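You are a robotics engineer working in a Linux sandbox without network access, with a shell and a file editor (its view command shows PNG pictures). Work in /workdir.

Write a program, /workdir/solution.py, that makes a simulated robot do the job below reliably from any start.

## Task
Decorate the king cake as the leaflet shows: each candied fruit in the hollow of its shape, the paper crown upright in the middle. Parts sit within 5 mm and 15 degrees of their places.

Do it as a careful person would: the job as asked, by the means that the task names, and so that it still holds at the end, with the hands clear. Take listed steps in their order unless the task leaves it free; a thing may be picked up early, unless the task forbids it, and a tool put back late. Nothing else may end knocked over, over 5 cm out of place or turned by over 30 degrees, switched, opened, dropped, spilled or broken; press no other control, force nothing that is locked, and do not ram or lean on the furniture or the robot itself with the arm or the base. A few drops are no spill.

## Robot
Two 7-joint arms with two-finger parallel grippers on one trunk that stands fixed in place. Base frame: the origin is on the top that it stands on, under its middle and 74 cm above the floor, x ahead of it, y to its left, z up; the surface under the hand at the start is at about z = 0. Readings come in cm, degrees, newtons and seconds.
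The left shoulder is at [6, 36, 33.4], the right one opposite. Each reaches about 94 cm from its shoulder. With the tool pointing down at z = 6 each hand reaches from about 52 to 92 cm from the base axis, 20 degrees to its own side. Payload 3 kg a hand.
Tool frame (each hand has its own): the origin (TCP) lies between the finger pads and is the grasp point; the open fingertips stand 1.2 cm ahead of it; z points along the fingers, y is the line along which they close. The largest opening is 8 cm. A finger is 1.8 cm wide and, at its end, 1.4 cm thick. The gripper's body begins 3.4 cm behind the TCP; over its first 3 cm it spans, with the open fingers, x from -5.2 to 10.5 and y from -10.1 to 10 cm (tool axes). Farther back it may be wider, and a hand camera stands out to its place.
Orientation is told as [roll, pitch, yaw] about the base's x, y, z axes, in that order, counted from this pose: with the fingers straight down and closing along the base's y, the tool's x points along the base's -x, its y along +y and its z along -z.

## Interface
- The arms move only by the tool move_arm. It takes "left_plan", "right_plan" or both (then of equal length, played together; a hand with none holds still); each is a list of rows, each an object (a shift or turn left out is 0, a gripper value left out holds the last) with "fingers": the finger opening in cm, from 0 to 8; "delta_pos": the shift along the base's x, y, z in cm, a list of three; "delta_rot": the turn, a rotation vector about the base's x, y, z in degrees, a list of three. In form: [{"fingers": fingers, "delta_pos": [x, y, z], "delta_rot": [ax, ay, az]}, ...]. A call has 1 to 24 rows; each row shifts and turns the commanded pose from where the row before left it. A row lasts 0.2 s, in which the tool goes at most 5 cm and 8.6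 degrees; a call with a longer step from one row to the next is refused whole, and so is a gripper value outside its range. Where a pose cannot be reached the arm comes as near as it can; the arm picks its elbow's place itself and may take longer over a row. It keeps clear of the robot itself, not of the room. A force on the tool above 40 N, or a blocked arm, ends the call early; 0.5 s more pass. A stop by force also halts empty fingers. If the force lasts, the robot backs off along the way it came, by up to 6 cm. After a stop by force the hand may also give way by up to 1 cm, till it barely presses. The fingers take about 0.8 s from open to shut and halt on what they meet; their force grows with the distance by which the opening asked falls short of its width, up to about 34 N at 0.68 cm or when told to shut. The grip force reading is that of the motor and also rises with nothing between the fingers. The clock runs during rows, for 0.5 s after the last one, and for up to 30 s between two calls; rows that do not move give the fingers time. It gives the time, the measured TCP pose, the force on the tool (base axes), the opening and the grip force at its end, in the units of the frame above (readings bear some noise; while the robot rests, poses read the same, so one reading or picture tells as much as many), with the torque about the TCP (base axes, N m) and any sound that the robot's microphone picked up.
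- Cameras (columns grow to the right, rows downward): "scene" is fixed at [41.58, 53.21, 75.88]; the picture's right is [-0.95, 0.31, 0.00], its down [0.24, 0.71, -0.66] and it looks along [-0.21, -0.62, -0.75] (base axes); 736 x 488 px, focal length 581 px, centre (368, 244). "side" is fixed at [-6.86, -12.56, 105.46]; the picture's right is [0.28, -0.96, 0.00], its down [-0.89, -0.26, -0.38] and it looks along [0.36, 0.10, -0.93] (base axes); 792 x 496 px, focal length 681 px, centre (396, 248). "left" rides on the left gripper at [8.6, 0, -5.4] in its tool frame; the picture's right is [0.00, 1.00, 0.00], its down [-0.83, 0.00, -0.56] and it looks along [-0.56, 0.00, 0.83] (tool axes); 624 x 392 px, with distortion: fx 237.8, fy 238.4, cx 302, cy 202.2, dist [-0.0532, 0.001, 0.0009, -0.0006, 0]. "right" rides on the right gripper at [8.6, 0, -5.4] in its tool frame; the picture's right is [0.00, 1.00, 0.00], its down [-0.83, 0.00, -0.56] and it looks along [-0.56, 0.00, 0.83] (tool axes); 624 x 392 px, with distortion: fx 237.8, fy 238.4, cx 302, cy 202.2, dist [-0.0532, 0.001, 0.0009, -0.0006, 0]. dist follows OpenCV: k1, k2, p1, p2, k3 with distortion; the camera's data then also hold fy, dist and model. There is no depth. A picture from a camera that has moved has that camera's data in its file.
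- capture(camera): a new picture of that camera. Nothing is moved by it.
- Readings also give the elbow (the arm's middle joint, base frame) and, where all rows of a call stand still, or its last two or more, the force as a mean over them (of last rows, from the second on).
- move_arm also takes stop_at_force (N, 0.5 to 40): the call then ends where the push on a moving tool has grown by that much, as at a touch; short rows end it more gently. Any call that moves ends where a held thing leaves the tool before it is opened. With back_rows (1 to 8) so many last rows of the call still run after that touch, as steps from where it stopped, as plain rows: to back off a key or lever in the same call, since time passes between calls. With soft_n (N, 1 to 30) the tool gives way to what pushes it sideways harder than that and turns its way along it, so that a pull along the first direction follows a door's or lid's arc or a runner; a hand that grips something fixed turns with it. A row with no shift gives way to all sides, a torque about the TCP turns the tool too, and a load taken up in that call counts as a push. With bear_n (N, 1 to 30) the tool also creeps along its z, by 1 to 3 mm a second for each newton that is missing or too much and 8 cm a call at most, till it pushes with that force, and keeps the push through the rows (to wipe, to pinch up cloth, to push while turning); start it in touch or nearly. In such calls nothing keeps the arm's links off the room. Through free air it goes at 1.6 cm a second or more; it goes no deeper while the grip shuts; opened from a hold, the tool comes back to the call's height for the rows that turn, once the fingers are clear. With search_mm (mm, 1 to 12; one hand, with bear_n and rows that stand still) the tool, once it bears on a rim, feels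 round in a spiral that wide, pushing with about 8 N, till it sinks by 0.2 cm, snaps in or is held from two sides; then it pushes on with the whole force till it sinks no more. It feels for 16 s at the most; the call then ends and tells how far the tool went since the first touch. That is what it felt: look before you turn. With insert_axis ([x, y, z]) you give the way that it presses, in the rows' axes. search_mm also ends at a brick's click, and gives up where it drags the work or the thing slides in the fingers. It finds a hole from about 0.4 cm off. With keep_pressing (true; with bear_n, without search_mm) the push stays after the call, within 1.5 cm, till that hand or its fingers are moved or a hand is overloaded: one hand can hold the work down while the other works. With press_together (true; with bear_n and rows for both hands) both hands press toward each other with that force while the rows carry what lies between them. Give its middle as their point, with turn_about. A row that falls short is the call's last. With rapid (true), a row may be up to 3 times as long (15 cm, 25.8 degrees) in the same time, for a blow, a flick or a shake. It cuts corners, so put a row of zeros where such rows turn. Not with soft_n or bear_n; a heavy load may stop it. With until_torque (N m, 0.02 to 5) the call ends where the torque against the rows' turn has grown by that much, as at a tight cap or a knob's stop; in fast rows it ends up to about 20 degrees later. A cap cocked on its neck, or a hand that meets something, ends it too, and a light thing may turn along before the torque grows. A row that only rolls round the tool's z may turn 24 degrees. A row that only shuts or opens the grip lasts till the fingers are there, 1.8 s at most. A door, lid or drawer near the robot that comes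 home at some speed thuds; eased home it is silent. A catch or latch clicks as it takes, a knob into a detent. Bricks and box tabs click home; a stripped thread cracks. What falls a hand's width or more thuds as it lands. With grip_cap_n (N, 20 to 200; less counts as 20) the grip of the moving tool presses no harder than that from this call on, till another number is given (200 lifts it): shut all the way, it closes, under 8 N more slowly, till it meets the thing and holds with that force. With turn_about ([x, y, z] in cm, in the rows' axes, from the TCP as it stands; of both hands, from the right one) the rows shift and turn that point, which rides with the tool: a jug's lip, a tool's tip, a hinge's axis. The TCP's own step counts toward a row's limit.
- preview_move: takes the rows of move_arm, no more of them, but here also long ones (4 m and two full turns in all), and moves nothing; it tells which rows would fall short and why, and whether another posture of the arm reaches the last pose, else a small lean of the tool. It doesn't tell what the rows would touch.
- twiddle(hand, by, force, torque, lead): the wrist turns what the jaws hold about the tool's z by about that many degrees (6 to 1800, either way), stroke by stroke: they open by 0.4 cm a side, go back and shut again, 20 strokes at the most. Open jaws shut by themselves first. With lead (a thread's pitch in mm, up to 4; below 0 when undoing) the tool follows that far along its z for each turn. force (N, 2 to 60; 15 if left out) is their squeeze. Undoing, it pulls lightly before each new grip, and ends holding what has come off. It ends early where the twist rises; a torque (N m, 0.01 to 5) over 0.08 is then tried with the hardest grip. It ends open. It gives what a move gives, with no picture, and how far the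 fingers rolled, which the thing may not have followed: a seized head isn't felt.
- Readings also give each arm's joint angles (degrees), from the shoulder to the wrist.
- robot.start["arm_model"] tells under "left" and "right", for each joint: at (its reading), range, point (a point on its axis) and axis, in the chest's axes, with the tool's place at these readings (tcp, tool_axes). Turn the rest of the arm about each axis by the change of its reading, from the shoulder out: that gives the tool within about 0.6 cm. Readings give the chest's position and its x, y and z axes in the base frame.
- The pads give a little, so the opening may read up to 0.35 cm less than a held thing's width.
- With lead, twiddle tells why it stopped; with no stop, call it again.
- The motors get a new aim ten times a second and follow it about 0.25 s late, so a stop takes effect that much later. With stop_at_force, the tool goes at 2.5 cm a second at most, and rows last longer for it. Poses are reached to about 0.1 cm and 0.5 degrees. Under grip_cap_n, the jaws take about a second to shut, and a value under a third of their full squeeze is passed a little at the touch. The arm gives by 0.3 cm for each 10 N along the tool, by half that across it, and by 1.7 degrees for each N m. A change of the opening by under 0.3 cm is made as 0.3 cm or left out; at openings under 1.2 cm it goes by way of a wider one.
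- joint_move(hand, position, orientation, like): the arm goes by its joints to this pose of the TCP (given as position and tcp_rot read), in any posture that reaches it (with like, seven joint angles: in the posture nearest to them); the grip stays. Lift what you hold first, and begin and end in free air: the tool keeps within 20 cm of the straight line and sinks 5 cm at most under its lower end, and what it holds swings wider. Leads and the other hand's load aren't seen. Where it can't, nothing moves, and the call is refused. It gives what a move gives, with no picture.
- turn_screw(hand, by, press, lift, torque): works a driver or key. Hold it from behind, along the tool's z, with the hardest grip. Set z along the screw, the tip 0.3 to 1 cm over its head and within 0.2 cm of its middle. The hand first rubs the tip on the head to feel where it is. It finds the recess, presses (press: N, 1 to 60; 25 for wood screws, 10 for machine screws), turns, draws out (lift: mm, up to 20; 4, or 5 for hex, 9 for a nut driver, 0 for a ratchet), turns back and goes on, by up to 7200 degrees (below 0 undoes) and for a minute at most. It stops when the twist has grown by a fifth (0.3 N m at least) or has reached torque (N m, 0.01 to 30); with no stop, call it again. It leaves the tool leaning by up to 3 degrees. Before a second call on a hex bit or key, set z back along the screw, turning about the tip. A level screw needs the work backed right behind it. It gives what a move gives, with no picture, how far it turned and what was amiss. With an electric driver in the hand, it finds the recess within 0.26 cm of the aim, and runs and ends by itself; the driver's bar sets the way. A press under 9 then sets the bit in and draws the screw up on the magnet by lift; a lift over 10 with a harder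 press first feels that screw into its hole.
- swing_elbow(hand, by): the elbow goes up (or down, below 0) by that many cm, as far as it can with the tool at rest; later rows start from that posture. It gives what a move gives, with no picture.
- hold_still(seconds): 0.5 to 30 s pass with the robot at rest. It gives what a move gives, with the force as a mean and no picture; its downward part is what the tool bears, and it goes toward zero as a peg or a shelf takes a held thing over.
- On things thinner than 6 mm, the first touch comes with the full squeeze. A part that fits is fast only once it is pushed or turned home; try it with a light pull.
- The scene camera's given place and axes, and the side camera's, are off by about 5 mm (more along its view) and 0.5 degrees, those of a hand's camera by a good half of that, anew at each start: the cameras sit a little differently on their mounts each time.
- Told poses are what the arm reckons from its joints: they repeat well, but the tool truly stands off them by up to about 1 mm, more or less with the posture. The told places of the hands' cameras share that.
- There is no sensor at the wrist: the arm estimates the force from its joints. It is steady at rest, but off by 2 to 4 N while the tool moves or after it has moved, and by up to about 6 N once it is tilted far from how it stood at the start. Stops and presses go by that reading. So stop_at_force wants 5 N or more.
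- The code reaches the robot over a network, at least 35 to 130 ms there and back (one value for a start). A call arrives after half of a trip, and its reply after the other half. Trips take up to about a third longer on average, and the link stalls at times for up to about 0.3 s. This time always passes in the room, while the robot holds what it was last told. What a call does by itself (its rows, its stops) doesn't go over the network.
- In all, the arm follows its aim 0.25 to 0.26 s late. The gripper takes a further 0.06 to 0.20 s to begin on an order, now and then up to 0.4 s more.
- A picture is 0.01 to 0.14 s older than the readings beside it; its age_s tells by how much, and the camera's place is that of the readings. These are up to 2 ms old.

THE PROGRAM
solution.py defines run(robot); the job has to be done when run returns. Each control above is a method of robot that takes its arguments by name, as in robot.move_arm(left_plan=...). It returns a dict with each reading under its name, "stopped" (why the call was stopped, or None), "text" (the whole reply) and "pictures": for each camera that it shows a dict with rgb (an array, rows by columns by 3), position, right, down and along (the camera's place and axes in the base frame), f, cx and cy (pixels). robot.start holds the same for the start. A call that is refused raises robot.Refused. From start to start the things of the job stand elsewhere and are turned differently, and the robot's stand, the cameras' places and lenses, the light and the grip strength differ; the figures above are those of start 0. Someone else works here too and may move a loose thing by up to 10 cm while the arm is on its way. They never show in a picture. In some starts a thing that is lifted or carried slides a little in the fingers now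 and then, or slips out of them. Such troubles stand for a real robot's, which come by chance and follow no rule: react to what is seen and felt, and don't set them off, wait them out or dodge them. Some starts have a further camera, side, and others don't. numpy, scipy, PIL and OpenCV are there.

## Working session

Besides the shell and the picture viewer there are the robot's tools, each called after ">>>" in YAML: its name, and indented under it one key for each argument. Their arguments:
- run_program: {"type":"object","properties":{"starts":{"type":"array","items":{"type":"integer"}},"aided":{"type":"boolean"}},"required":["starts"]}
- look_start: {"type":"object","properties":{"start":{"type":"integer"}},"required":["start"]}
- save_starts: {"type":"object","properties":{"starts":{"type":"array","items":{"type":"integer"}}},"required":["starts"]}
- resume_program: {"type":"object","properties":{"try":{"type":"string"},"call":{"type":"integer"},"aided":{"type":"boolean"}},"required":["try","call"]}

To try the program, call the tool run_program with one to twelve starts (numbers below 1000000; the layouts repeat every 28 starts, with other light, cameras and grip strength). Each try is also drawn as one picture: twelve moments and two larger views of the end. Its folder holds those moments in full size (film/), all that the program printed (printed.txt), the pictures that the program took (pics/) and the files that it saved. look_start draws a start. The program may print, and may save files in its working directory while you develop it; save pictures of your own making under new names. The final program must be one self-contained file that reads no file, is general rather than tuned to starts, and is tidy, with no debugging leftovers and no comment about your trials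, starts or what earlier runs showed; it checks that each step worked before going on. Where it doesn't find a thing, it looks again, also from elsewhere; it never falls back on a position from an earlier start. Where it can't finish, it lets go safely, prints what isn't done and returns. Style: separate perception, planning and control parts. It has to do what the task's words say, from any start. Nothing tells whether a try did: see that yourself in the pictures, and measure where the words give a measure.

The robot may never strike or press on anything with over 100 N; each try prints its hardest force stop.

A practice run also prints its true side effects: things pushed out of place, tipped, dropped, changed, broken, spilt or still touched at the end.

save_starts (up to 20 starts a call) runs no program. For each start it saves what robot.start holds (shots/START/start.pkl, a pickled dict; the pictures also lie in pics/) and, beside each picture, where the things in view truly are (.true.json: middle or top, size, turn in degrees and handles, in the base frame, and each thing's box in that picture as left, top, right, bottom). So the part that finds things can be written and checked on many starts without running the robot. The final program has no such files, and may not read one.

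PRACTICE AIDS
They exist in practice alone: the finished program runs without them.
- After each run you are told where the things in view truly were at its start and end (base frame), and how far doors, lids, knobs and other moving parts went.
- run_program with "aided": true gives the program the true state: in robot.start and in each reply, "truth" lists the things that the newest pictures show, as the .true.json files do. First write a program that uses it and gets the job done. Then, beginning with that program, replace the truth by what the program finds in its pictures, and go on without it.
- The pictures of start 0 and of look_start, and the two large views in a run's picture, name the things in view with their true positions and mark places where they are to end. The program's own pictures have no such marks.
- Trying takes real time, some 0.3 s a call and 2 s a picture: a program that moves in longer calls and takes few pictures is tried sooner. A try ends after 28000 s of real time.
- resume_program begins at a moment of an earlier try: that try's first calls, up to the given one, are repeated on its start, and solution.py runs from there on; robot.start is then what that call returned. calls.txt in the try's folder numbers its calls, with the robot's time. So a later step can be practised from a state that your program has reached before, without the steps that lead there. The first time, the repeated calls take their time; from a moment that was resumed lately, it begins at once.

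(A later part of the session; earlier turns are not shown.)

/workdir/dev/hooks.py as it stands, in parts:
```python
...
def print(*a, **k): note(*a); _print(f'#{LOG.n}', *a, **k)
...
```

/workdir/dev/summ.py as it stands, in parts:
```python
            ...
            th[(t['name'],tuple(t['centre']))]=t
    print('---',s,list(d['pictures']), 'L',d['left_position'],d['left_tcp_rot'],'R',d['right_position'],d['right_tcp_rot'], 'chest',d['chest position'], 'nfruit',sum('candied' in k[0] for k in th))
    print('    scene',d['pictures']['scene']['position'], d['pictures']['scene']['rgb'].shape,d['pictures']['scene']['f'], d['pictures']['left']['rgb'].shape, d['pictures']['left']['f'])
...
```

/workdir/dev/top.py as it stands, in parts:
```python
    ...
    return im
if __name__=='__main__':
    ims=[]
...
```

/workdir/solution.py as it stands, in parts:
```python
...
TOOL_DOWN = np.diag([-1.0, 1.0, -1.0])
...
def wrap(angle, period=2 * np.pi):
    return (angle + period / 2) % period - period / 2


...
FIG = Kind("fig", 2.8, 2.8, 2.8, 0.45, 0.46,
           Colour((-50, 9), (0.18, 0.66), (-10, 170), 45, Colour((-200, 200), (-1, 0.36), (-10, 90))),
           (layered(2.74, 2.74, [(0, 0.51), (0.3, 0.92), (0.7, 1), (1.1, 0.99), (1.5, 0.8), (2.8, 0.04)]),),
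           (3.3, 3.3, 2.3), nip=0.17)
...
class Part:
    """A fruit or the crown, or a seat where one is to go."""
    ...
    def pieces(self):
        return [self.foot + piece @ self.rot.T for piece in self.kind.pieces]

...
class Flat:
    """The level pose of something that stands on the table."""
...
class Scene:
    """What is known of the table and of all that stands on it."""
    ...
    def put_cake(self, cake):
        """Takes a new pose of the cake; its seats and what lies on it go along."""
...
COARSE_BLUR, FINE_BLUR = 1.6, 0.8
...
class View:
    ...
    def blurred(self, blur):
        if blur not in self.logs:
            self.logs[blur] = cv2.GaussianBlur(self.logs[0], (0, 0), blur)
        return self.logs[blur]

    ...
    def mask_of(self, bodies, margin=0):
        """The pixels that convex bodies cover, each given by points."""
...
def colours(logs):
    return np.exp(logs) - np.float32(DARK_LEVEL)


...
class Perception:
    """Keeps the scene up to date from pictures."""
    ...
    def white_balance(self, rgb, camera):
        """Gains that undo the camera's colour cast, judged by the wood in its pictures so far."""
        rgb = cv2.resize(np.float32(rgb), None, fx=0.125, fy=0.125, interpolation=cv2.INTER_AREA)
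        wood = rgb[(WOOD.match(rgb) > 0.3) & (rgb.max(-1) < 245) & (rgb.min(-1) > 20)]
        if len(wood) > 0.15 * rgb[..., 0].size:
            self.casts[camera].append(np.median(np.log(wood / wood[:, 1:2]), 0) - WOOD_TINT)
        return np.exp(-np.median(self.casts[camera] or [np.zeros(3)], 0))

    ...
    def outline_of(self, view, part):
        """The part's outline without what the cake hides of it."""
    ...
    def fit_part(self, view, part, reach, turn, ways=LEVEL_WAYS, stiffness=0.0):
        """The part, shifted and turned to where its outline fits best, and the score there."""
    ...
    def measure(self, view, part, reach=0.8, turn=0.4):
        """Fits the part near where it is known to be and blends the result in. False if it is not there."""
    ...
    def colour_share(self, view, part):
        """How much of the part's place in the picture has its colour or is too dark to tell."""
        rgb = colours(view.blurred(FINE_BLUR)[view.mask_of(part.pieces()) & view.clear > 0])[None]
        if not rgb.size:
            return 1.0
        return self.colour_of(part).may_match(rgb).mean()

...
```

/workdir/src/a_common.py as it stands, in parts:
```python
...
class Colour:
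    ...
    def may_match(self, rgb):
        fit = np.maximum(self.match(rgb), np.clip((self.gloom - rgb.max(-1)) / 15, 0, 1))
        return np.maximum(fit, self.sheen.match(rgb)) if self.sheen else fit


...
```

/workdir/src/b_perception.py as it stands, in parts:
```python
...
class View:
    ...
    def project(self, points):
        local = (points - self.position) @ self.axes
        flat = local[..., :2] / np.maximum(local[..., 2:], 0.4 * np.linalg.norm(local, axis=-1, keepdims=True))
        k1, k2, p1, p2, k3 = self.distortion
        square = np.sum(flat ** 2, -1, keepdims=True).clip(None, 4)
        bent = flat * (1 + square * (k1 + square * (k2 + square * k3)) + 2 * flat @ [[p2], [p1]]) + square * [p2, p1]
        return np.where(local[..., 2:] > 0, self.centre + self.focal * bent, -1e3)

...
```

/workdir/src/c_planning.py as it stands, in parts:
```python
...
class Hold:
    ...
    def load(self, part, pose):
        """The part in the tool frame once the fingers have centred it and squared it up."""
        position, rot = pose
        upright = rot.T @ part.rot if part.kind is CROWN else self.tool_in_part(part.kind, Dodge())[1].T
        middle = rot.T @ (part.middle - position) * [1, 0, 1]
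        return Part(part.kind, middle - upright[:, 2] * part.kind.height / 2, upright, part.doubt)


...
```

View /tmp/ev.png

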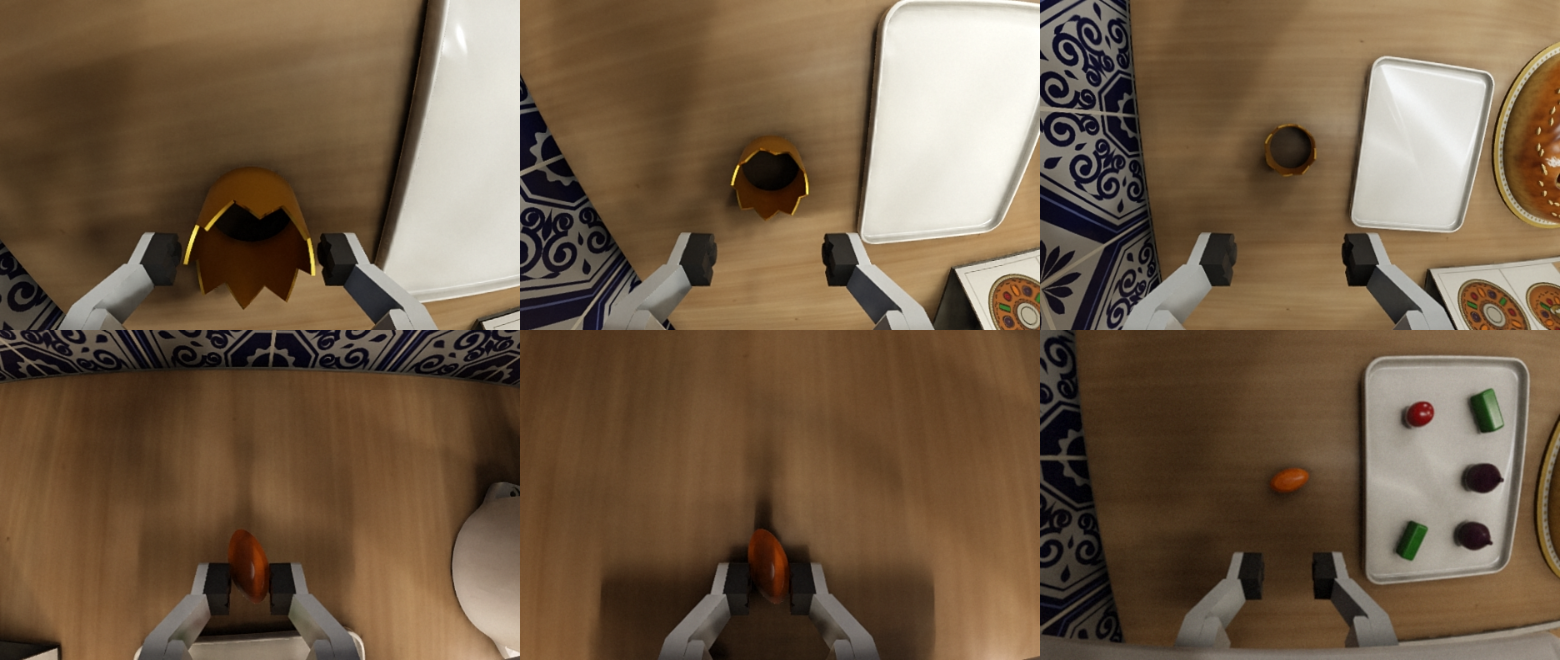

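>>> run_program:
  starts: [260,261,262,263,264,265,266,267,268,269,270,271]

```text
start 260: the program ran to its end; ended at 335 s after 283 calls; force stops 0; side effects: none; picture: runs/064_start260/film.png
truly, at the start (base frame, cm): candied orange middle [28.1, 34.3, 1.2], turned 9.0 degrees; candied cherry middle [28.3, -27.7, 1.4], turned -13.0 degrees; candied pumpkin strip middle [33.0, 27.0, 1.1], turned 1.0 degrees; candied fig middle [39.6, -21.0, 1.8], turned -22.0 degrees; candied orange middle [34.0, -27.6, 1.2], turned 23.0 degrees; candied cherry middle [39.2, 32.8, 1.4], turned 11.0 degrees; candied pumpkin strip middle [27.9, -21.0, 1.1], turned 26.0 degrees; candied fig middle [26.8, 28.0, 1.8], turned -23.0 degrees; candied orange middle [38.4, 26.1, 1.2], turned -24.0 degrees; candied cherry middle [33.7, 33.3, 1.4], turned -9.0 degrees; candied pumpkin strip middle [39.8, -27.4, 1.1], turned -21.0 degrees; candied fig middle [33.9, -20.8, 1.8], turned 19.0 degrees; paper crown middle [36.6, -43.2, 2.0], turned 173.0 degrees; leaflet middle [61.5, 4.6, 13.3], turned -96.0 degrees; fruit dish middle [33.8, -24.2, 0.6], turned -88.0 degrees; king cake middle [33.7, 2.0, 2.8], turned -90.0 degrees
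truly, at the end (base frame, cm): candied orange middle [25.5, 1.9, 5.6], turned -1.0 degrees; candied cherry middle [40.7, -2.1, 5.8], turned 46.0 degrees; candied pumpkin strip middle [29.6, 9.0, 5.6], turned -60.0 degrees; candied fig middle [33.8, -6.1, 6.2], turned -7.0 degrees; candied orange middle [37.7, 9.2, 5.6], turned 59.0 degrees; candied cherry middle [26.5, -2.3, 5.8], turned -47.0 degrees; candied pumpkin strip middle [29.6, -5.2, 5.6], turned 60.0 degrees; candied fig middle [26.5, 5.9, 6.2], turned -38.0 degrees; candied orange middle [37.9, -5.2, 5.6], turned -61.0 degrees; candied cherry middle [33.6, 10.1, 5.8], turned -54.0 degrees; candied pumpkin strip middle [41.9, 2.1, 5.6], turned 0.0 degrees; candied fig middle [40.6, 6.0, 6.2], turned 19.0 degrees; paper crown middle [33.6, 1.9, 2.4], turned -132.0 degrees; cinnamon shaker middle [34.7, 55.5, 4.1], turned -90.0 degrees; leaflet middle [57.0, 79.0, 13.3], turned -90.0 degrees; silver sieve middle [34.2, 65.0, 1.2], turned -90.0 degrees
The cake is decorated.

start 261: the program ran to its end; ended at 359 s after 286 calls; force stops 0; side effects: none; picture: runs/064_start261/film.png
truly, at the start (base frame, cm): candied orange middle [28.4, -7.9, 1.2], turned 9.0 degrees; candied cherry middle [26.7, -71.6, 1.4], turned 3.0 degrees; candied pumpkin strip middle [33.3, -15.1, 1.1], turned 1.0 degrees; candied fig middle [35.8, -62.1, 1.8], turned -7.0 degrees; candied orange middle [32.2, -70.0, 1.2], turned 38.0 degrees; candied cherry middle [39.5, -9.3, 1.4], turned 12.0 degrees; candied pumpkin strip middle [24.5, -65.2, 1.1], turned 41.0 degrees; candied fig middle [27.1, -14.2, 1.8], turned -23.0 degrees; candied orange middle [38.7, -16.0, 1.2], turned -23.0 degrees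; candied cherry middle [34.0, -8.8, 1.4], turned -9.0 degrees; candied pumpkin strip middle [37.8, -68.3, 1.1], turned -5.0 degrees; candied fig middle [30.3, -63.5, 1.8], turned 34.0 degrees; paper crown middle [14.9, -84.7, 2.0], turned 12.0 degrees; leaflet middle [60.4, -33.7, 13.3], turned -93.0 degrees; king cake middle [33.7, -38.0, 2.8], turned -90.0 degrees; fruit dish middle [31.0, -66.8, 0.6], turned -73.0 degrees
truly, at the end (base frame, cm): candied orange middle [25.5, -38.1, 5.6], turned -1.0 degrees; candied cherry middle [26.6, -42.2, 5.8], turned 33.0 degrees; candied pumpkin strip middle [29.7, -45.2, 5.6], turned 60.0 degrees; candied fig middle [26.4, -34.0, 6.2], turned 39.0 degrees; candied orange middle [37.9, -45.1, 5.6], turned 122.0 degrees; candied cherry middle [33.7, -29.9, 5.8], turned -3.0 degrees; candied pumpkin strip middle [29.5, -30.9, 5.6], turned 120.0 degrees; candied fig middle [40.8, -33.8, 6.2], turned -23.0 degrees; candied orange middle [37.7, -31.0, 5.6], turned -120.0 degrees; candied cherry middle [40.8, -42.2, 5.8], turned -69.0 degrees; candied pumpkin strip middle [41.9, -38.0, 5.6], turned 1.0 degrees; candied fig middle [33.8, -46.2, 6.2], turned 79.0 degrees; paper crown middle [33.6, -38.1, 2.4], turned -29.0 degrees; leaflet middle [57.1, 39.0, 13.3], turned -90.0 degrees; cinnamon shaker middle [34.7, 15.5, 4.1], turned -90.0 degrees; silver sieve middle [34.2, 25.0, 1.2], turned -90.0 degrees
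The cake is decorated.

start 262: the program ran to its end; ended at 406 s after 301 calls; force stops 0; side effects: none; picture: runs/064_start262/film.png
truly, at the start (base frame, cm): candied orange middle [32.8, 31.9, 1.2], turned 7.0 degrees; candied cherry middle [20.5, -27.5, 1.4], turned -23.0 degrees; candied pumpkin strip middle [37.4, 24.5, 1.1], turned -2.0 degrees; candied fig middle [32.8, -22.8, 1.8], turned -32.0 degrees; candied orange middle [26.1, -28.4, 1.2], turned 13.0 degrees; candied cherry middle [43.9, 30.1, 1.4], turned 9.0 degrees; candied pumpkin strip middle [21.3, -20.8, 1.1], turned 16.0 degrees; candied fig middle [31.3, 25.7, 1.8], turned -25.0 degrees; candied orange middle [42.8, 23.4, 1.2], turned -26.0 degrees; candied cherry middle [38.4, 30.8, 1.4], turned -12.0 degrees; candied pumpkin strip middle [31.9, -29.2, 1.1], turned -31.0 degrees; candied fig middle [27.2, -21.7, 1.8], turned 9.0 degrees; paper crown middle [26.0, -43.9, 2.0], turned -10.0 degrees; leaflet middle [61.8, 1.2, 13.3], turned -92.0 degrees; fruit dish middle [26.5, -25.0, 0.6], turned -98.0 degrees; king cake middle [33.7, 2.0, 2.8], turned -90.0 degrees
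truly, at the end (base frame, cm): candied orange middle [25.5, 2.0, 5.6], turned -1.0 degrees; candied cherry middle [26.7, -2.2, 5.8], turned 7.0 degrees; candied pumpkin strip middle [29.7, 9.0, 5.6], turned -60.0 degrees; candied fig middle [41.0, 6.1, 6.2], turned -33.0 degrees; candied orange middle [37.8, 8.9, 5.6], turned 61.0 degrees; candied cherry middle [41.0, -2.0, 5.8], turned -35.0 degrees; candied pumpkin strip middle [41.9, 2.0, 5.6], turned 0.0 degrees; candied fig middle [26.7, 6.1, 6.2], turned -56.0 degrees; candied orange middle [37.8, -4.8, 5.6], turned -59.0 degrees; candied cherry middle [33.9, 10.1, 5.8], turned -42.0 degrees; candied pumpkin strip middle [29.6, -5.2, 5.6], turned 60.0 degrees; candied fig middle [33.7, -6.4, 6.2], turned 24.0 degrees; paper crown middle [33.8, 1.9, 2.4], turned 30.0 degrees; cinnamon shaker middle [34.7, 55.5, 4.1], turned -90.0 degrees; silver sieve middle [34.2, 65.0, 1.2], turned -90.0 degrees; brown cap middle [25.2, 56.0, 0.8], turned 90.0 degrees
The cake is decorated.

start 263: the program ran to its end; ended at 399 s after 298 calls; force stops 0; side effects: none; picture: runs/064_start263/film.png
truly, at the start (base frame, cm): candied orange middle [30.3, -9.8, 1.2], turned 45.0 degrees; candied cherry middle [16.6, -65.7, 1.4], turned -38.0 degrees; candied pumpkin strip middle [38.5, -12.8, 1.1], turned 37.0 degrees; candied fig middle [29.8, -64.6, 1.8], turned -48.0 degrees; candied orange middle [21.9, -68.1, 1.2], turned -3.0 degrees; candied cherry middle [40.1, -4.4, 1.4], turned 48.0 degrees; candied pumpkin strip middle [19.2, -59.5, 1.1], turned 0.0 degrees; candied fig middle [32.9, -15.7, 1.8], turned 13.0 degrees; candied orange middle [43.4, -10.3, 1.2], turned 13.0 degrees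; candied cherry middle [35.3, -7.3, 1.4], turned 27.0 degrees; candied pumpkin strip middle [27.2, -70.5, 1.1], turned -47.0 degrees; candied fig middle [24.7, -62.0, 1.8], turned -7.0 degrees; paper crown middle [54.8, -73.2, 2.0], turned 37.0 degrees; king cake middle [33.7, -38.0, 2.8], turned -90.0 degrees; fruit dish middle [36.8, -10.1, 0.6], turned -62.0 degrees; cinnamon shaker middle [34.7, 15.5, 4.1], turned -90.0 degrees
truly, at the end (base frame, cm): candied orange middle [37.8, -30.8, 5.6], turned 60.0 degrees; candied cherry middle [26.6, -42.2, 5.8], turned 23.0 degrees; candied pumpkin strip middle [41.9, -38.0, 5.6], turned 1.0 degrees; candied fig middle [26.4, -34.0, 6.2], turned 42.0 degrees; candied orange middle [25.5, -38.1, 5.6], turned 0.0 degrees; candied cherry middle [40.8, -42.1, 5.8], turned -12.0 degrees; candied pumpkin strip middle [29.6, -45.2, 5.6], turned 60.0 degrees; candied fig middle [40.8, -33.9, 6.2], turned -16.0 degrees; candied orange middle [37.8, -45.1, 5.6], turned -60.0 degrees; candied cherry middle [33.6, -29.9, 5.8], turned 43.0 degrees; candied pumpkin strip middle [29.5, -30.8, 5.6], turned -60.0 degrees; candied fig middle [33.6, -46.1, 6.2], turned 39.0 degrees; paper crown middle [33.6, -38.1, 2.4], turned 61.0 degrees; leaflet middle [57.1, 39.0, 13.3], turned -90.0 degrees; cinnamon shaker middle [34.7, 15.5, 4.1], turned -90.0 degrees; silver sieve middle [34.2, 25.0, 1.2], turned -90.0 degrees
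The cake is decorated.

start 264: the program ran to its end; ended at 380 s after 289 calls; force stops 0; side effects: none; picture: runs/064_start264/film.png
truly, at the start (base frame, cm): candied orange middle [34.5, 33.2, 1.2], turned 16.0 degrees; candied cherry middle [24.4, -26.6, 1.4], turned -14.0 degrees; candied pumpkin strip middle [40.2, 26.6, 1.1], turned 7.0 degrees; candied fig middle [35.9, -20.2, 1.8], turned -24.0 degrees; candied orange middle [30.1, -26.7, 1.2], turned 22.0 degrees; candied cherry middle [45.7, 33.1, 1.4], turned 18.0 degrees; candied pumpkin strip middle [24.2, -19.9, 1.1], turned 24.0 degrees; candied fig middle [33.9, 26.8, 1.8], turned -17.0 degrees; candied orange middle [45.7, 26.4, 1.2], turned -17.0 degrees; candied cherry middle [40.2, 33.0, 1.4], turned -3.0 degrees; candied pumpkin strip middle [36.0, -26.7, 1.1], turned -22.0 degrees; candied fig middle [30.2, -19.9, 1.8], turned 17.0 degrees; paper crown middle [50.6, -36.7, 2.0], turned 144.0 degrees; leaflet middle [62.7, 2.5, 13.3], turned -92.0 degrees; fruit dish middle [40.1, 29.8, 0.6], turned -92.0 degrees; king cake middle [33.7, 2.0, 2.8], turned -90.0 degrees
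truly, at the end (base frame, cm): candied orange middle [25.5, 1.9, 5.6], turned 0.0 degrees; candied cherry middle [40.8, -2.2, 5.8], turned -28.0 degrees; candied pumpkin strip middle [29.6, 9.1, 5.6], turned -60.0 degrees; candied fig middle [33.8, -6.2, 6.2], turned 6.0 degrees; candied orange middle [37.8, 9.1, 5.6], turned 59.0 degrees; candied cherry middle [26.6, -2.2, 5.8], turned -43.0 degrees; candied pumpkin strip middle [29.6, -5.2, 5.6], turned 60.0 degrees; candied fig middle [26.6, 6.0, 6.2], turned -47.0 degrees; candied orange middle [37.8, -5.1, 5.6], turned -59.0 degrees; candied cherry middle [33.6, 10.1, 5.8], turned -48.0 degrees; candied pumpkin strip middle [41.9, 1.9, 5.6], turned 0.0 degrees; candied fig middle [40.8, 6.1, 6.2], turned 48.0 degrees; paper crown middle [33.7, 2.1, 2.4], turned -164.0 degrees; cinnamon shaker middle [34.7, 55.5, 4.1], turned -90.0 degrees; silver sieve middle [34.2, 65.0, 1.2], turned -90.0 degrees; leaflet middle [57.1, 79.0, 13.3], turned -90.0 degrees
The cake is decorated.

start 265: the program ran to its end; ended at 381 s after 291 calls; force stops 0; side effects: none; picture: runs/064_start265/film.png
truly, at the start (base frame, cm): candied orange middle [32.2, 17.1, 1.2], turned -10.0 degrees; candied cherry middle [25.9, -47.5, 1.4], turned -35.0 degrees; candied pumpkin strip middle [34.5, 8.7, 1.1], turned -18.0 degrees; candied fig middle [38.9, -45.5, 1.8], turned -44.0 degrees; candied orange middle [31.2, -49.5, 1.2], turned 1.0 degrees; candied cherry middle [42.3, 12.1, 1.4], turned -7.0 degrees; candied pumpkin strip middle [28.0, -41.1, 1.1], turned 4.0 degrees; candied fig middle [28.9, 11.5, 1.8], turned -42.0 degrees; candied orange middle [39.3, 6.1, 1.2], turned -42.0 degrees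; candied cherry middle [37.2, 14.4, 1.4], turned -28.0 degrees; candied pumpkin strip middle [36.7, -51.6, 1.1], turned -43.0 degrees; candied fig middle [33.7, -43.2, 1.8], turned -3.0 degrees; paper crown middle [18.7, -67.1, 2.0], turned 46.0 degrees; leaflet middle [60.5, -22.5, 13.3], turned -89.0 degrees; fruit dish middle [32.2, -46.3, 0.6], turned -110.0 degrees; king cake middle [33.7, -18.0, 2.8], turned -90.0 degrees
truly, at the end (base frame, cm): candied orange middle [37.7, -11.0, 5.6], turned -121.0 degrees; candied cherry middle [26.6, -22.2, 5.8], turned 25.0 degrees; candied pumpkin strip middle [29.6, -10.9, 5.6], turned -60.0 degrees; candied fig middle [26.6, -13.9, 6.2], turned 2.0 degrees; candied orange middle [25.5, -18.1, 5.6], turned -1.0 degrees; candied cherry middle [33.8, -9.8, 5.8], turned -38.0 degrees; candied pumpkin strip middle [29.6, -25.2, 5.6], turned 60.0 degrees; candied fig middle [40.8, -13.9, 6.2], turned -86.0 degrees; candied orange middle [37.9, -25.1, 5.6], turned -59.0 degrees; candied cherry middle [40.7, -22.1, 5.8], turned -59.0 degrees; candied pumpkin strip middle [41.8, -18.0, 5.6], turned 0.0 degrees; candied fig middle [33.7, -26.3, 6.2], turned -3.0 degrees; paper crown middle [33.5, -18.1, 2.4], turned 150.0 degrees; cinnamon shaker middle [34.7, 35.5, 4.1], turned -90.0 degrees; leaflet middle [57.0, 59.0, 13.3], turned -90.0 degrees; silver sieve middle [34.2, 45.0, 1.2], turned -90.0 degrees
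The cake is decorated.

start 266: the program ran to its end; ended at 366 s after 284 calls; force stops 0; side effects: none; picture: runs/064_start266/film.png
truly, at the start (base frame, cm): candied orange middle [32.8, 34.8, 1.2], turned -3.0 degrees; candied cherry middle [23.4, -31.0, 1.4], turned 7.0 degrees; candied pumpkin strip middle [36.0, 26.8, 1.1], turned -12.0 degrees; candied fig middle [31.8, -20.8, 1.8], turned -2.0 degrees; candied orange middle [28.8, -28.9, 1.2], turned 43.0 degrees; candied cherry middle [43.4, 31.1, 1.4], turned -1.0 degrees; candied pumpkin strip middle [20.8, -24.8, 1.1], turned 45.0 degrees; candied fig middle [30.2, 29.0, 1.8], turned -36.0 degrees; candied orange middle [41.1, 24.7, 1.2], turned -36.0 degrees; candied cherry middle [38.1, 32.8, 1.4], turned -22.0 degrees; candied pumpkin strip middle [34.2, -26.8, 1.1], turned -1.0 degrees; candied fig middle [26.4, -22.6, 1.8], turned 39.0 degrees; paper crown middle [27.3, -44.9, 2.0], turned -158.0 degrees; leaflet middle [61.4, 0.4, 13.3], turned -89.0 degrees; fruit dish middle [27.4, -25.8, 0.6], turned -68.0 degrees
truly, at the end (base frame, cm): candied orange middle [25.6, 2.0, 5.6], turned -1.0 degrees; candied cherry middle [40.8, -2.0, 5.8], turned -28.0 degrees; candied pumpkin strip middle [29.5, 9.1, 5.6], turned -60.0 degrees; candied fig middle [33.8, -6.2, 6.2], turned 12.0 degrees; candied orange middle [37.8, 9.2, 5.6], turned 52.0 degrees; candied cherry middle [26.6, -2.1, 5.8], turned -60.0 degrees; candied pumpkin strip middle [41.8, 2.0, 5.6], turned 0.0 degrees; candied fig middle [26.5, 6.1, 6.2], turned -97.0 degrees; candied orange middle [37.8, -5.1, 5.6], turned -60.0 degrees; candied cherry middle [33.6, 10.2, 5.8], turned -64.0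 degrees; candied pumpkin strip middle [29.7, -5.1, 5.6], turned 60.0 degrees; candied fig middle [40.7, 6.2, 6.2], turned 85.0 degrees; paper crown middle [33.6, 1.8, 2.4], turned -129.0 degrees; cinnamon shaker middle [34.7, 55.5, 4.1], turned -90.0 degrees; leaflet middle [57.1, 79.0, 13.3], turned -90.0 degrees; silver sieve middle [34.2, 65.0, 1.2], turned -90.0 degrees
The cake is decorated.

start 267: the program ran to its end; ended at 353 s after 277 calls; force stops 0; side effects: none; picture: runs/064_start267/film.png
truly, at the start (base frame, cm): candied orange middle [28.4, 31.0, 1.2], turned 38.0 degrees; candied cherry middle [28.1, -26.4, 1.4], turned -11.0 degrees; candied pumpkin strip middle [36.2, 27.0, 1.1], turned 29.0 degrees; candied fig middle [39.2, -19.3, 1.8], turned -21.0 degrees; candied orange middle [33.8, -26.1, 1.2], turned 25.0 degrees; candied cherry middle [38.9, 35.1, 1.4], turned 40.0 degrees; candied pumpkin strip middle [27.5, -19.6, 1.1], turned 27.0 degrees; candied fig middle [30.3, 24.9, 1.8], turned 5.0 degrees; candied orange middle [41.3, 28.8, 1.2], turned 5.0 degrees; candied cherry middle [33.8, 32.9, 1.4], turned 19.0 degrees; candied pumpkin strip middle [39.6, -25.8, 1.1], turned -19.0 degrees; candied fig middle [33.5, -19.4, 1.8], turned 20.0 degrees; paper crown middle [39.1, -38.3, 2.0], turned 76.0 degrees; fruit dish middle [33.4, -22.7, 0.6], turned -86.0 degrees; leaflet middle [59.7, -0.3, 13.3], turned -92.0 degrees; king cake middle [33.7, 2.0, 2.8], turned -90.0 degrees
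truly, at the end (base frame, cm): candied orange middle [25.5, 2.0, 5.6], turned -1.0 degrees; candied cherry middle [40.9, -2.2, 5.8], turned 20.0 degrees; candied pumpkin strip middle [29.6, 9.2, 5.6], turned -59.0 degrees; candied fig middle [33.8, -6.1, 6.2], turned -5.0 degrees; candied orange middle [37.7, 9.1, 5.6], turned 60.0 degrees; candied cherry middle [26.7, -2.1, 5.8], turned -3.0 degrees; candied pumpkin strip middle [29.6, -5.2, 5.6], turned 60.0 degrees; candied fig middle [26.7, 6.0, 6.2], turned -24.0 degrees; candied orange middle [37.8, -4.9, 5.6], turned -59.0 degrees; candied cherry middle [33.6, 10.3, 5.8], turned -12.0 degrees; candied pumpkin strip middle [41.9, 2.0, 5.6], turned 1.0 degrees; candied fig middle [41.0, 6.1, 6.2], turned 50.0 degrees; paper crown middle [33.7, 2.1, 2.4], turned 135.0 degrees; cinnamon shaker middle [34.7, 55.5, 4.1], turned -90.0 degrees; silver sieve middle [34.2, 65.0, 1.2], turned -90.0 degrees; brown cap middle [25.2, 56.0, 0.8], turned 90.0 degrees
The cake is decorated.

start 268: the program ran to its end; ended at 363 s after 284 calls; force stops 0; side effects: none; picture: runs/064_start268/film.png
truly, at the start (base frame, cm): candied orange middle [28.7, 33.4, 1.2], turned 16.0 degrees; candied cherry middle [22.1, -28.1, 1.4], turned -12.0 degrees; candied pumpkin strip middle [34.5, 26.9, 1.1], turned 8.0 degrees; candied fig middle [33.4, -21.4, 1.8], turned -22.0 degrees; candied orange middle [27.9, -28.0, 1.2], turned 23.0 degrees; candied cherry middle [39.9, 33.4, 1.4], turned 19.0 degrees; candied pumpkin strip middle [21.7, -21.4, 1.1], turned 26.0 degrees; candied fig middle [28.2, 27.0, 1.8], turned -16.0 degrees; candied orange middle [39.9, 26.7, 1.2], turned -16.0 degrees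; candied cherry middle [34.4, 33.2, 1.4], turned -2.0 degrees; candied pumpkin strip middle [33.7, -27.8, 1.1], turned -21.0 degrees; candied fig middle [27.7, -21.3, 1.8], turned 19.0 degrees; paper crown middle [35.7, -40.6, 2.0], turned 105.0 degrees; leaflet middle [60.0, 3.6, 13.3], turned -89.0 degrees; fruit dish middle [34.3, 30.1, 0.6], turned -91.0 degrees; king cake middle [33.7, 2.0, 2.8], turned -90.0 degrees
truly, at the end (base frame, cm): candied orange middle [25.5, 1.9, 5.6], turned -1.0 degrees; candied cherry middle [40.7, -2.1, 5.8], turned 2.0 degrees; candied pumpkin strip middle [29.6, 9.0, 5.6], turned -60.0 degrees; candied fig middle [33.9, -6.2, 6.2], turned -6.0 degrees; candied orange middle [37.8, 9.1, 5.6], turned 61.0 degrees; candied cherry middle [26.8, -2.3, 5.8], turned -42.0 degrees; candied pumpkin strip middle [29.6, -5.2, 5.6], turned 60.0 degrees; candied fig middle [26.6, 6.0, 6.2], turned -46.0 degrees; candied orange middle [37.9, -5.2, 5.6], turned -60.0 degrees; candied cherry middle [33.8, 10.0, 5.8], turned -32.0 degrees; candied pumpkin strip middle [42.0, 2.0, 5.6], turned 1.0 degrees; candied fig middle [40.8, 6.1, 6.2], turned 64.0 degrees; paper crown middle [33.8, 2.0, 2.4], turned 165.0 degrees; cinnamon shaker middle [34.7, 55.5, 4.1], turned -90.0 degrees; leaflet middle [57.0, 79.0, 13.3], turned -90.0 degrees; silver sieve middle [34.2, 65.0, 1.2], turned -90.0 degrees
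The cake is decorated.

start 269: the program ran to its end; ended at 427 s after 317 calls; force stops 0; side effects: none; picture: runs/064_start269/film.png
truly, at the start (base frame, cm): candied orange middle [16.8, 24.7, 1.2], turned 22.0 degrees; candied cherry middle [29.6, -30.6, 1.4], turned -14.0 degrees; candied pumpkin strip middle [23.1, 18.7, 1.1], turned 13.0 degrees; candied fig middle [41.1, -24.2, 1.8], turned -24.0 degrees; candied orange middle [35.3, -30.7, 1.2], turned 21.0 degrees; candied cherry middle [27.9, 25.7, 1.4], turned 24.0 degrees; candied pumpkin strip middle [29.4, -23.9, 1.1], turned 24.0 degrees; candied fig middle [16.8, 18.3, 1.8], turned -11.0 degrees; candied orange middle [28.6, 19.0, 1.2], turned -11.0 degrees; candied cherry middle [22.4, 25.0, 1.4], turned 3.0 degrees; candied pumpkin strip middle [41.2, -30.6, 1.1], turned -22.0 degrees; candied fig middle [35.4, -23.9, 1.8], turned 17.0 degrees; paper crown middle [49.6, -41.7, 2.0], turned -176.0 degrees; leaflet middle [62.0, 1.4, 13.3], turned -88.0 degrees; fruit dish middle [35.2, -27.3, 0.6], turned -89.0 degrees; king cake middle [33.7, -3.0, 2.8], turned -90.0 degrees
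truly, at the end (base frame, cm): candied orange middle [37.9, -10.0, 5.6], turned -60.0 degrees; candied cherry middle [26.7, -7.1, 5.8], turned 1.0 degrees; candied pumpkin strip middle [29.6, 4.1, 5.6], turned -60.0 degrees; candied fig middle [33.8, -11.1, 6.2], turned 6.0 degrees; candied orange middle [37.7, 4.1, 5.6], turned 60.0 degrees; candied cherry middle [40.9, -7.1, 5.8], turned -21.0 degrees; candied pumpkin strip middle [29.6, -10.1, 5.6], turned 60.0 degrees; candied fig middle [26.6, 1.0, 6.2], turned -25.0 degrees; candied orange middle [25.7, -3.1, 5.6], turned 2.0 degrees; candied cherry middle [33.6, 5.2, 5.8], turned -42.0 degrees; candied pumpkin strip middle [42.0, -2.9, 5.6], turned 0.0 degrees; candied fig middle [40.8, 1.2, 6.2], turned 48.0 degrees; paper crown middle [33.7, -3.0, 2.4], turned -120.0 degrees; cinnamon shaker middle [34.7, 50.5, 4.1], turned -90.0 degrees; leaflet middle [57.1, 74.0, 13.3], turned -90.0 degrees; silver sieve middle [34.2, 60.0, 1.2], turned -90.0 degrees
Trying again: the paper crown is not where it was.
The cake is decorated.

start 270: the program ran to its end; ended at 546 s after 390 calls; force stops 0; side effects: none; picture: runs/064_start270/film.png
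truly, at the start (base frame, cm): candied orange middle [21.6, 33.6, 1.2], turned 17.0 degrees; candied cherry middle [25.8, -21.1, 1.4], turned -25.0 degrees; candied pumpkin strip middle [27.4, 27.1, 1.1], turned 9.0 degrees; candied fig middle [38.3, -17.1, 1.8], turned -35.0 degrees; candied orange middle [31.4, -22.3, 1.2], turned 10.0 degrees; candied cherry middle [32.8, 33.7, 1.4], turned 19.0 degrees; candied pumpkin strip middle [26.9, -14.5, 1.1], turned 13.0 degrees; candied fig middle [21.1, 27.2, 1.8], turned -15.0 degrees; candied orange middle [32.9, 27.0, 1.2], turned -16.0 degrees; candied cherry middle [27.2, 33.5, 1.4], turned -2.0 degrees; candied pumpkin strip middle [37.1, -23.4, 1.1], turned -34.0 degrees; candied fig middle [32.8, -15.7, 1.8], turned 6.0 degrees; paper crown middle [24.2, -39.5, 2.0], turned -84.0 degrees; leaflet middle [57.8, -0.4, 13.3], turned -89.0 degrees; fruit dish middle [31.9, -18.9, 0.6], turned -101.0 degrees; fruit dish middle [27.2, 30.3, 0.6], turned -90.0 degrees
truly, at the end (base frame, cm): candied orange middle [20.4, 6.8, 5.6], turned 1.0 degrees; candied cherry middle [35.8, 2.8, 5.8], turned -9.0 degrees; candied pumpkin strip middle [24.6, 14.0, 5.6], turned -60.0 degrees; candied fig middle [28.7, -1.3, 6.2], turned 0.0 degrees; candied orange middle [32.9, -0.2, 5.6], turned 120.0 degrees; candied cherry middle [21.6, 2.8, 5.8], turned -42.0 degrees; candied pumpkin strip middle [24.6, -0.2, 5.6], turned 60.0 degrees; candied fig middle [21.6, 11.0, 6.2], turned -90.0 degrees; candied orange middle [32.9, 14.0, 5.6], turned -118.0 degrees; candied cherry middle [28.6, 15.1, 5.8], turned -46.0 degrees; candied pumpkin strip middle [37.0, 7.0, 5.6], turned 1.0 degrees; candied fig middle [35.8, 11.0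, 6.2], turned 82.0 degrees; paper crown middle [28.7, 6.9, 2.4], turned 163.0 degrees; cinnamon shaker middle [29.7, 60.5, 4.1], turned -90.0 degrees; silver sieve middle [29.2, 70.0, 1.2], turned -90.0 degrees; brown cap middle [20.2, 61.0, 0.8], turned 90.0 degrees
Trying again: the fig is not where it was.
Trying again: the fig is not where it was.
Trying again: the fig is not where it was.
Trying again: the fig is not where it was.
Trying again: the fig is not where it was.
Trying again: the fig is not where it was.
Trying again: the fig is not where it was.
Trying again: the fig is not where it was.
Trying again: the fig is not where it was.
Trying again: the fig is not where it was.
The cake is decorated.

start 271: the program ran to its end; ended at 413 s after 299 calls; force stops 0; side effects: none; picture: runs/064_start271/film.png
truly, at the start (base frame, cm): candied orange middle [28.8, 39.1, 1.2], turned 15.0 degrees; candied cherry middle [21.4, -19.9, 1.4], turned -19.0 degrees; candied pumpkin strip middle [34.3, 32.3, 1.1], turned 6.0 degrees; candied fig middle [33.4, -14.4, 1.8], turned -28.0 degrees; candied orange middle [27.1, -20.4, 1.2], turned 17.0 degrees; candied cherry middle [40.0, 38.7, 1.4], turned 17.0 degrees; candied pumpkin strip middle [21.7, -13.2, 1.1], turned 20.0 degrees; candied fig middle [28.0, 32.7, 1.8], turned -18.0 degrees; candied orange middle [39.8, 31.9, 1.2], turned -18.0 degrees; candied cherry middle [34.4, 38.7, 1.4], turned -4.0 degrees; candied pumpkin strip middle [32.9, -20.9, 1.1], turned -27.0 degrees; candied fig middle [27.7, -13.7, 1.8], turned 13.0 degrees; paper crown middle [8.1, -21.5, 2.0], turned -23.0 degrees; leaflet middle [57.4, 6.3, 13.3], turned -92.0 degrees; fruit dish middle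 [34.2, 35.5, 0.6], turned -93.0 degrees; fruit dish middle [27.2, -17.0, 0.6], turned -94.0 degrees
truly, at the end (base frame, cm): candied orange middle [32.9, 0.0, 5.6], turned -60.0 degrees; candied cherry middle [36.0, 2.8, 5.8], turned 28.0 degrees; candied pumpkin strip middle [24.6, 14.1, 5.6], turned -60.0 degrees; candied fig middle [28.8, -1.2, 6.2], turned 2.0 degrees; candied orange middle [20.5, 6.9, 5.6], turned -1.0 degrees; candied cherry middle [21.6, 2.9, 5.8], turned -57.0 degrees; candied pumpkin strip middle [37.0, 7.0, 5.6], turned 0.0 degrees; candied fig middle [21.6, 11.1, 6.2], turned -47.0 degrees; candied orange middle [32.8, 14.1, 5.6], turned -121.0 degrees; candied cherry middle [28.6, 15.3, 5.8], turned -62.0 degrees; candied pumpkin strip middle [24.7, -0.1, 5.6], turned 60.0 degrees; candied fig middle [35.9, 11.1, 6.2], turned 43.0 degrees; paper crown middle [28.8, 7.2, 2.4], turned -30.0 degrees; cinnamon shaker middle [29.7, 60.5, 4.1], turned -90.0 degrees; leaflet middle [52.0, 84.0, 13.3], turned -90.0 degrees; silver sieve middle [29.2, 70.0, 1.2], turned -90.0 degrees
The cake is decorated.
```

```bash
cd /workdir && python3 - <<'E'
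import glob,json,os
out=[]
for f in sorted(glob.glob(f'/workdir/runs/064_start270/pics/*.json')):
    j=json.load(open(f)); p=j['position']; n=int(os.path.basename(f)[:3])
    if 195<n<380: out.append(f"{os.path.basename(f)[:5]}({p[0]:.0f},{p[1]:.0f},{p[2]:.0f})")
print(' '.join(out))
E
cat dev/data.py | head -50; cat runs/064_start270/pics/002_left.json
```

```text
196_r(28,-21,9) 199_r(27,-21,17) 202_r(40,5,17) 204_r(40,5,15) 208_r(40,5,18) 214_l(23,35,20) 216_l(23,35,14) 218_l(23,35,11) 221_l(23,35,20) 224_l(24,47,20) 226_l(24,47,12) 230_l(24,47,21) 233_l(20,27,21) 235_l(20,27,15) 239_l(19,28,26) 241_l(20,27,21) 243_l(20,27,15) 246_l(19,28,26) 249_l(20,27,21) 251_l(20,27,15) 254_l(19,28,26) 256_l(20,27,21) 258_l(20,27,15) 262_l(19,28,26) 264_l(20,27,21) 266_l(20,27,15) 269_l(19,28,26) 271_l(20,27,21) 273_l(20,27,15) 277_l(19,28,26) 279_l(20,27,21) 281_l(20,27,15) 284_l(19,28,26) 286_l(20,27,21) 288_l(20,27,15) 292_l(19,28,26) 294_l(20,27,21) 296_l(20,27,15) 299_l(19,28,26) 301_l(20,27,21) 303_l(20,27,15) 307_l(19,28,26) 309_l(20,27,21) 311_l(20,27,15) 313_l(20,27,12) 316_l(20,27,21) 318_l(21,12,21) 320_l(21,12,19) 324_l(21,12,22) 327_l(19,-25,17) 329_l(19,-25,12) 331_l(19,-25,9) 334_l(19,-25,17) 336_l(30,-2,18) 338_l(30,-2,15) 342_l(30,-2,18) 346_l(27,34,19) 348_l(27,34,13) 350_l(27,34,10) 353_l(27,34,19) 355_l(18,8,19) 357_l(18,8,16) 361_l(18,8,20) 364_l(22,47,19) 367_l(22,47,13) 369_l(22,47,10) 372_l(22,47,19) 374_l(26,21,19) 376_l(26,21,16)
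import pickle,glob,cv2,json,numpy as np
def run(name):
    D=pickle.load(open(f'/workdir/runs/{name}/log.pkl','rb')); L=D['log']; st=dict(D['start'])
    fs=sorted(glob.glob(f'/workdir/runs/{name}/pics/*.png'),key=lambda f:int(f.split('/')[-1].split('_')[0]))
    def pic(f):
        d=json.load(open(f[:-4]+'.json')); d={k:(np.array(v) if isinstance(v,list) else v) for k,v in d.items()}; d['rgb']=cv2.imread(f)[:,:,::-1].copy(); return d
    st['pictures']={f.split('_')[-1][:-4]:pic(f) for f in fs if '/000_' in f}
    if not st['pictures']: st['pictures']=run.base['pictures']  # resumed
    run.base=st
    fs=[f for f in fs if '/000_' not in f]; caps=[e for e in L if e['name']=='capture']
    if len(fs)>len(caps): fs=fs[-len(caps):]
    for e,f in zip(caps,fs):
        assert f.endswith(e['kw']['camera']+'.png'),(f,e['n'])
        e['file']=f; e['camera']=e['kw']['camera']; e['pic']=dict(e['cam'],rgb=cv2.imread(f)[:,:,::-1].copy())
        e['where']='/'.join(x for x in e['stack'] if x not in('run','call','f','do_step','picture','look'))
    return st,caps[:len(fs)]
{"position": [50.77, 25.81, 41.46], "right": [-0.0016, 1.0, -0.0009], "down": [0.8276, 0.0019, 0.5613], "along": [0.5613, 0.0002, -0.8277], "f": 237.8, "cx": 302.0, "cy": 202.2, "fy": 238.4, "dist": [-0.0532, 0.001, 0.0009, -0.0006, 0], "model": "radial", "age_s": 0.056}
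```

```bash
cd /workdir && python3 - <<'E'
import cv2,numpy as np
fs=['233_left','235_left','239_left','311_left']
ims=[cv2.imread(f'/workdir/runs/064_start270/pics/{f}.png') for f in fs]
cv2.imwrite('/tmp/ev.png',np.vstack([np.hstack(ims[:2]),np.hstack(ims[2:])]))
E
```

```text
(no output)
```

View /tmp/ev.png

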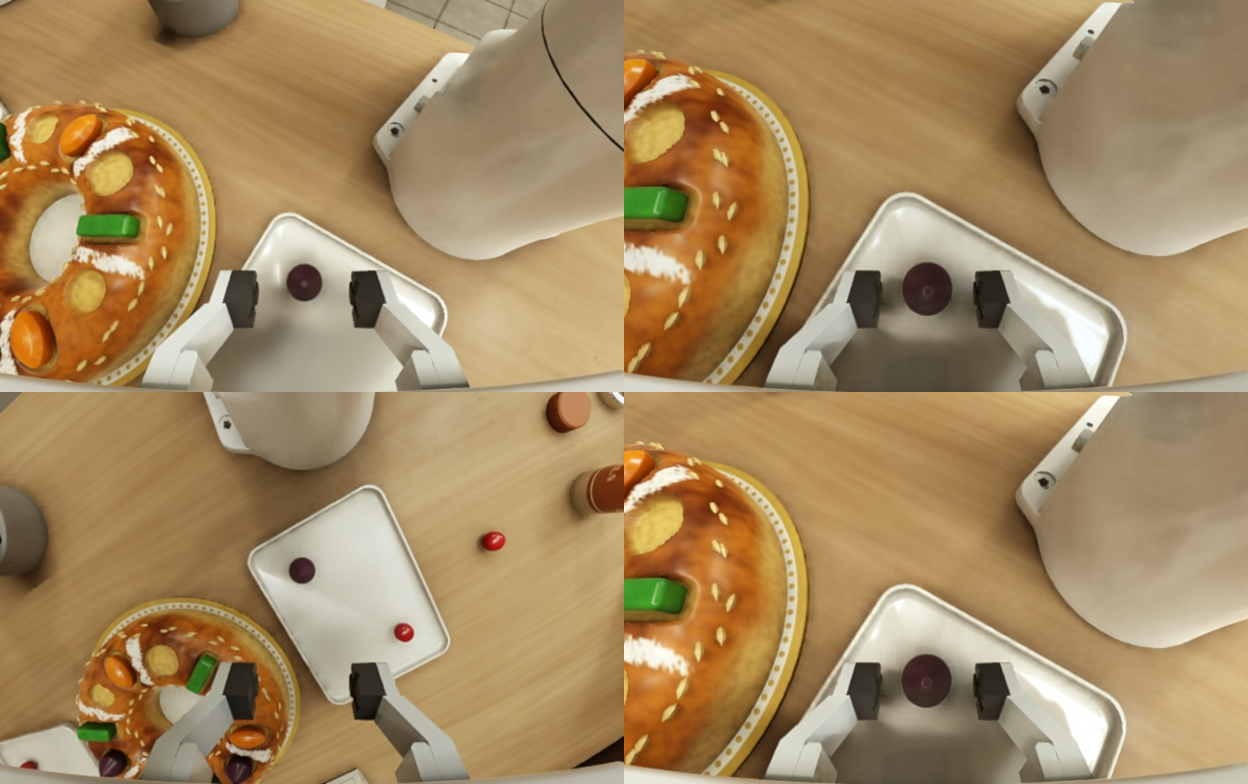

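```bash
cd /workdir && cat > /tmp/f270.py <<'E'
import sys; sys.path.insert(0,'/workdir')
import json,cv2,numpy as np,glob
from solution import *
def pic(f):
    d=json.load(open(f[:-4]+'.json')); d={k:(np.array(v) if isinstance(v,list) else v) for k,v in d.items()}; d['rgb']=cv2.imread(f)[:,:,::-1].copy(); return d
R='/workdir/runs/064_start270/pics/'
sc=Scene(); sc.put_cake(Flat(np.array([28.7,7.0]),0.0)); sc.dishes=[Flat(np.array([27.2,30.3]),0.0)]
eyes=Perception(sc,{'pictures':{'left':0,'right':0}})
for f in sorted(glob.glob(R+'*left.png')):
    if int(f.split('/')[-1][:3])<233: eyes.white_balance(pic(f)['rgb'],'left')
A=np.array([[0,1,0],[-0.8290,0,-0.5592],[-0.5592,0,0.8290]]).T
def view(n,opening=4.1):
    p=pic(R+f'{n}_left.png'); ax=np.column_stack([p['right'],p['down'],p['along']]); rot=Rotation.from_matrix(ax@A.T).as_matrix(); pos=p['position']-rot@[8.6,0,-5.4]
    rep={'left_position':pos,'left_tcp_rot':Rotation.from_matrix(rot@TOOL_DOWN).as_euler('xyz',degrees=True),'left_opening':opening}
    return eyes.view(p,'left',rep)
if __name__=='__main__':
  for a,b in ((233,235),(241,243),(249,251),(309,311)):
    part=Part(FIG,np.array([21.1,27.2,0.4]),np.eye(3))
    v=view(a); print(a,eyes.measure(v,part,1.2),part.foot.round(2))
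    v=view(b); seen,score=eyes.fit_part(v,part,0.8,0.4); o=eyes.outline_of(v,part)
    print(b,seen.foot.round(2),round(score,3),'share',round(o.share,2),'col',eyes.colour_share(v,seen),eyes.colour_share(v,part),'gain',np.exp(-np.median(eyes.casts['left'],0)).round(2))
    rgb=colours(v.blurred(FINE_BLUR)[v.mask_of(seen.pieces())>0])[None]
    hsv=cv2.cvtColor(np.maximum(rgb,0),cv2.COLOR_RGB2HSV)[0]; hsv[:,0]=wrap(hsv[:,0],360); print(np.percentile(hsv,[10,50,90],axis=0).round(2).T.tolist())
E
python3 /tmp/f270.py
```

```text
233 True [20.97 27.42  0.4 ]
235 [21.03 27.42  0.4 ] 0.245 share 1.0 col 0.5235256 0.5301477 gain [1.04 1.   1.01]
[[1.33, 9.19, 22.27], [0.37, 0.44, 0.49], [48.69, 55.96, 70.06]]
241 True [21.03 27.47  0.4 ]
243 [21.05 27.43  0.4 ] 0.263 share 1.0 col 0.5587996 0.56370896 gain [1.04 1.   1.01]
[[1.52, 8.66, 21.8], [0.36, 0.44, 0.5], [48.05, 55.92, 72.74]]
249 True [21.08 27.41  0.4 ]
251 [21.07 27.4   0.4 ] 0.252 share 1.0 col 0.54742587 0.5477996 gain [1.04 1.   1.01]
[[1.17, 8.74, 21.52], [0.37, 0.44, 0.49], [51.36, 58.21, 73.24]]
309 True [21.03 27.41  0.4 ]
311 [21.05 27.38  0.4 ] 0.258 share 1.0 col 0.52298796 0.5277965 gain [1.04 1.   1.01]
[[1.29, 9.5, 21.73], [0.37, 0.43, 0.48], [54.09, 61.28, 76.42]]
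```

```bash
cd /workdir && cat > /tmp/f270b.py <<'E'
import sys; sys.path.insert(0,'/tmp')
from f270 import *
tiles=[]
for n in (233,235,313):
    v=view(n); part=Part(FIG,np.array([21.03,27.42,0.4]),np.eye(3)); c=v.project(part.middle).astype(int)
    rgb=colours(v.blurred(FINE_BLUR)); m=FIG.colour.may_match(rgb)
    crop=lambda a:cv2.resize(np.ascontiguousarray(a[c[1]-50:c[1]+50,c[0]-50:c[0]+50]),None,fx=4,fy=4,interpolation=cv2.INTER_NEAREST)
    a=crop(np.uint8(np.clip(rgb*1.6,0,255))[...,::-1]); b=crop(np.uint8(np.dstack([m]*3)*255))
    for p in v.project(eyes.outline_of(v,part).points):
        q=tuple(((p-c+50.5)*4).astype(int)); cv2.circle(a,q,1,(0,255,0),-1); cv2.circle(b,q,1,(0,200,0),-1)
    tiles.append(np.vstack([a,b]))
    if n==235: print(pic(R+'235_left.png')['rgb'][c[1],c[0]-28:c[0]+29:4].tolist())
cv2.imwrite('/tmp/ev.png',np.hstack(tiles))
E
python3 /tmp/f270b.py; ls dev; ls runs | sed 's/_.*//' | uniq -c | tail -12
```

```text
[[81, 71, 56], [52, 32, 26], [53, 31, 27], [53, 30, 27], [54, 30, 28], [56, 34, 29], [77, 56, 52], [62, 39, 42], [73, 52, 48], [52, 33, 29], [49, 31, 28], [50, 32, 29], [48, 32, 28], [58, 44, 36], [100, 95, 82]]
__pycache__
body.py
build.sh
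calib.py
cam.py
cases.py
data.py
dbg1.py
dbg2.py
dbg3.py
dbg4.py
dbg5.py
e1.py
e2.py
e3.py
e4.py
e5.py
e6.py
e7.py
e8.py
e9.py
ed.py
f1.txt
f2.txt
feas.py
figfit.py
figs.py
gexp.py
gexp2.py
gexp3.py
gexp4.py
gexp5.py
gexp6.py
gexp7.py
gexp8.py
gexp9.py
gfresh.py
gfresh2.py
grips.py
grips2.py
grips3.py
gx.py
hooks.py
jexp.py
jumps.py
kin.py
lib.py
m1.png
m2.png
mont.py
notes.py
out.sh
plain.py
probe.py
refusals.py
replay.py
replay2.py
resume.py
scores.py
shape.pkl
shape.py
shape2.pkl
shape2.py
showlog.py
solution_038.py
solution_063.py
state.py
summ.py
t.png
tile.py
top.py
tr.py
truth.py
xp.py
z.png
      1 053
      1 054
      1 055
      1 056
      1 057
      1 058
      1 059
      1 060
      8 061
     10 062
     12 063
     12 064
```

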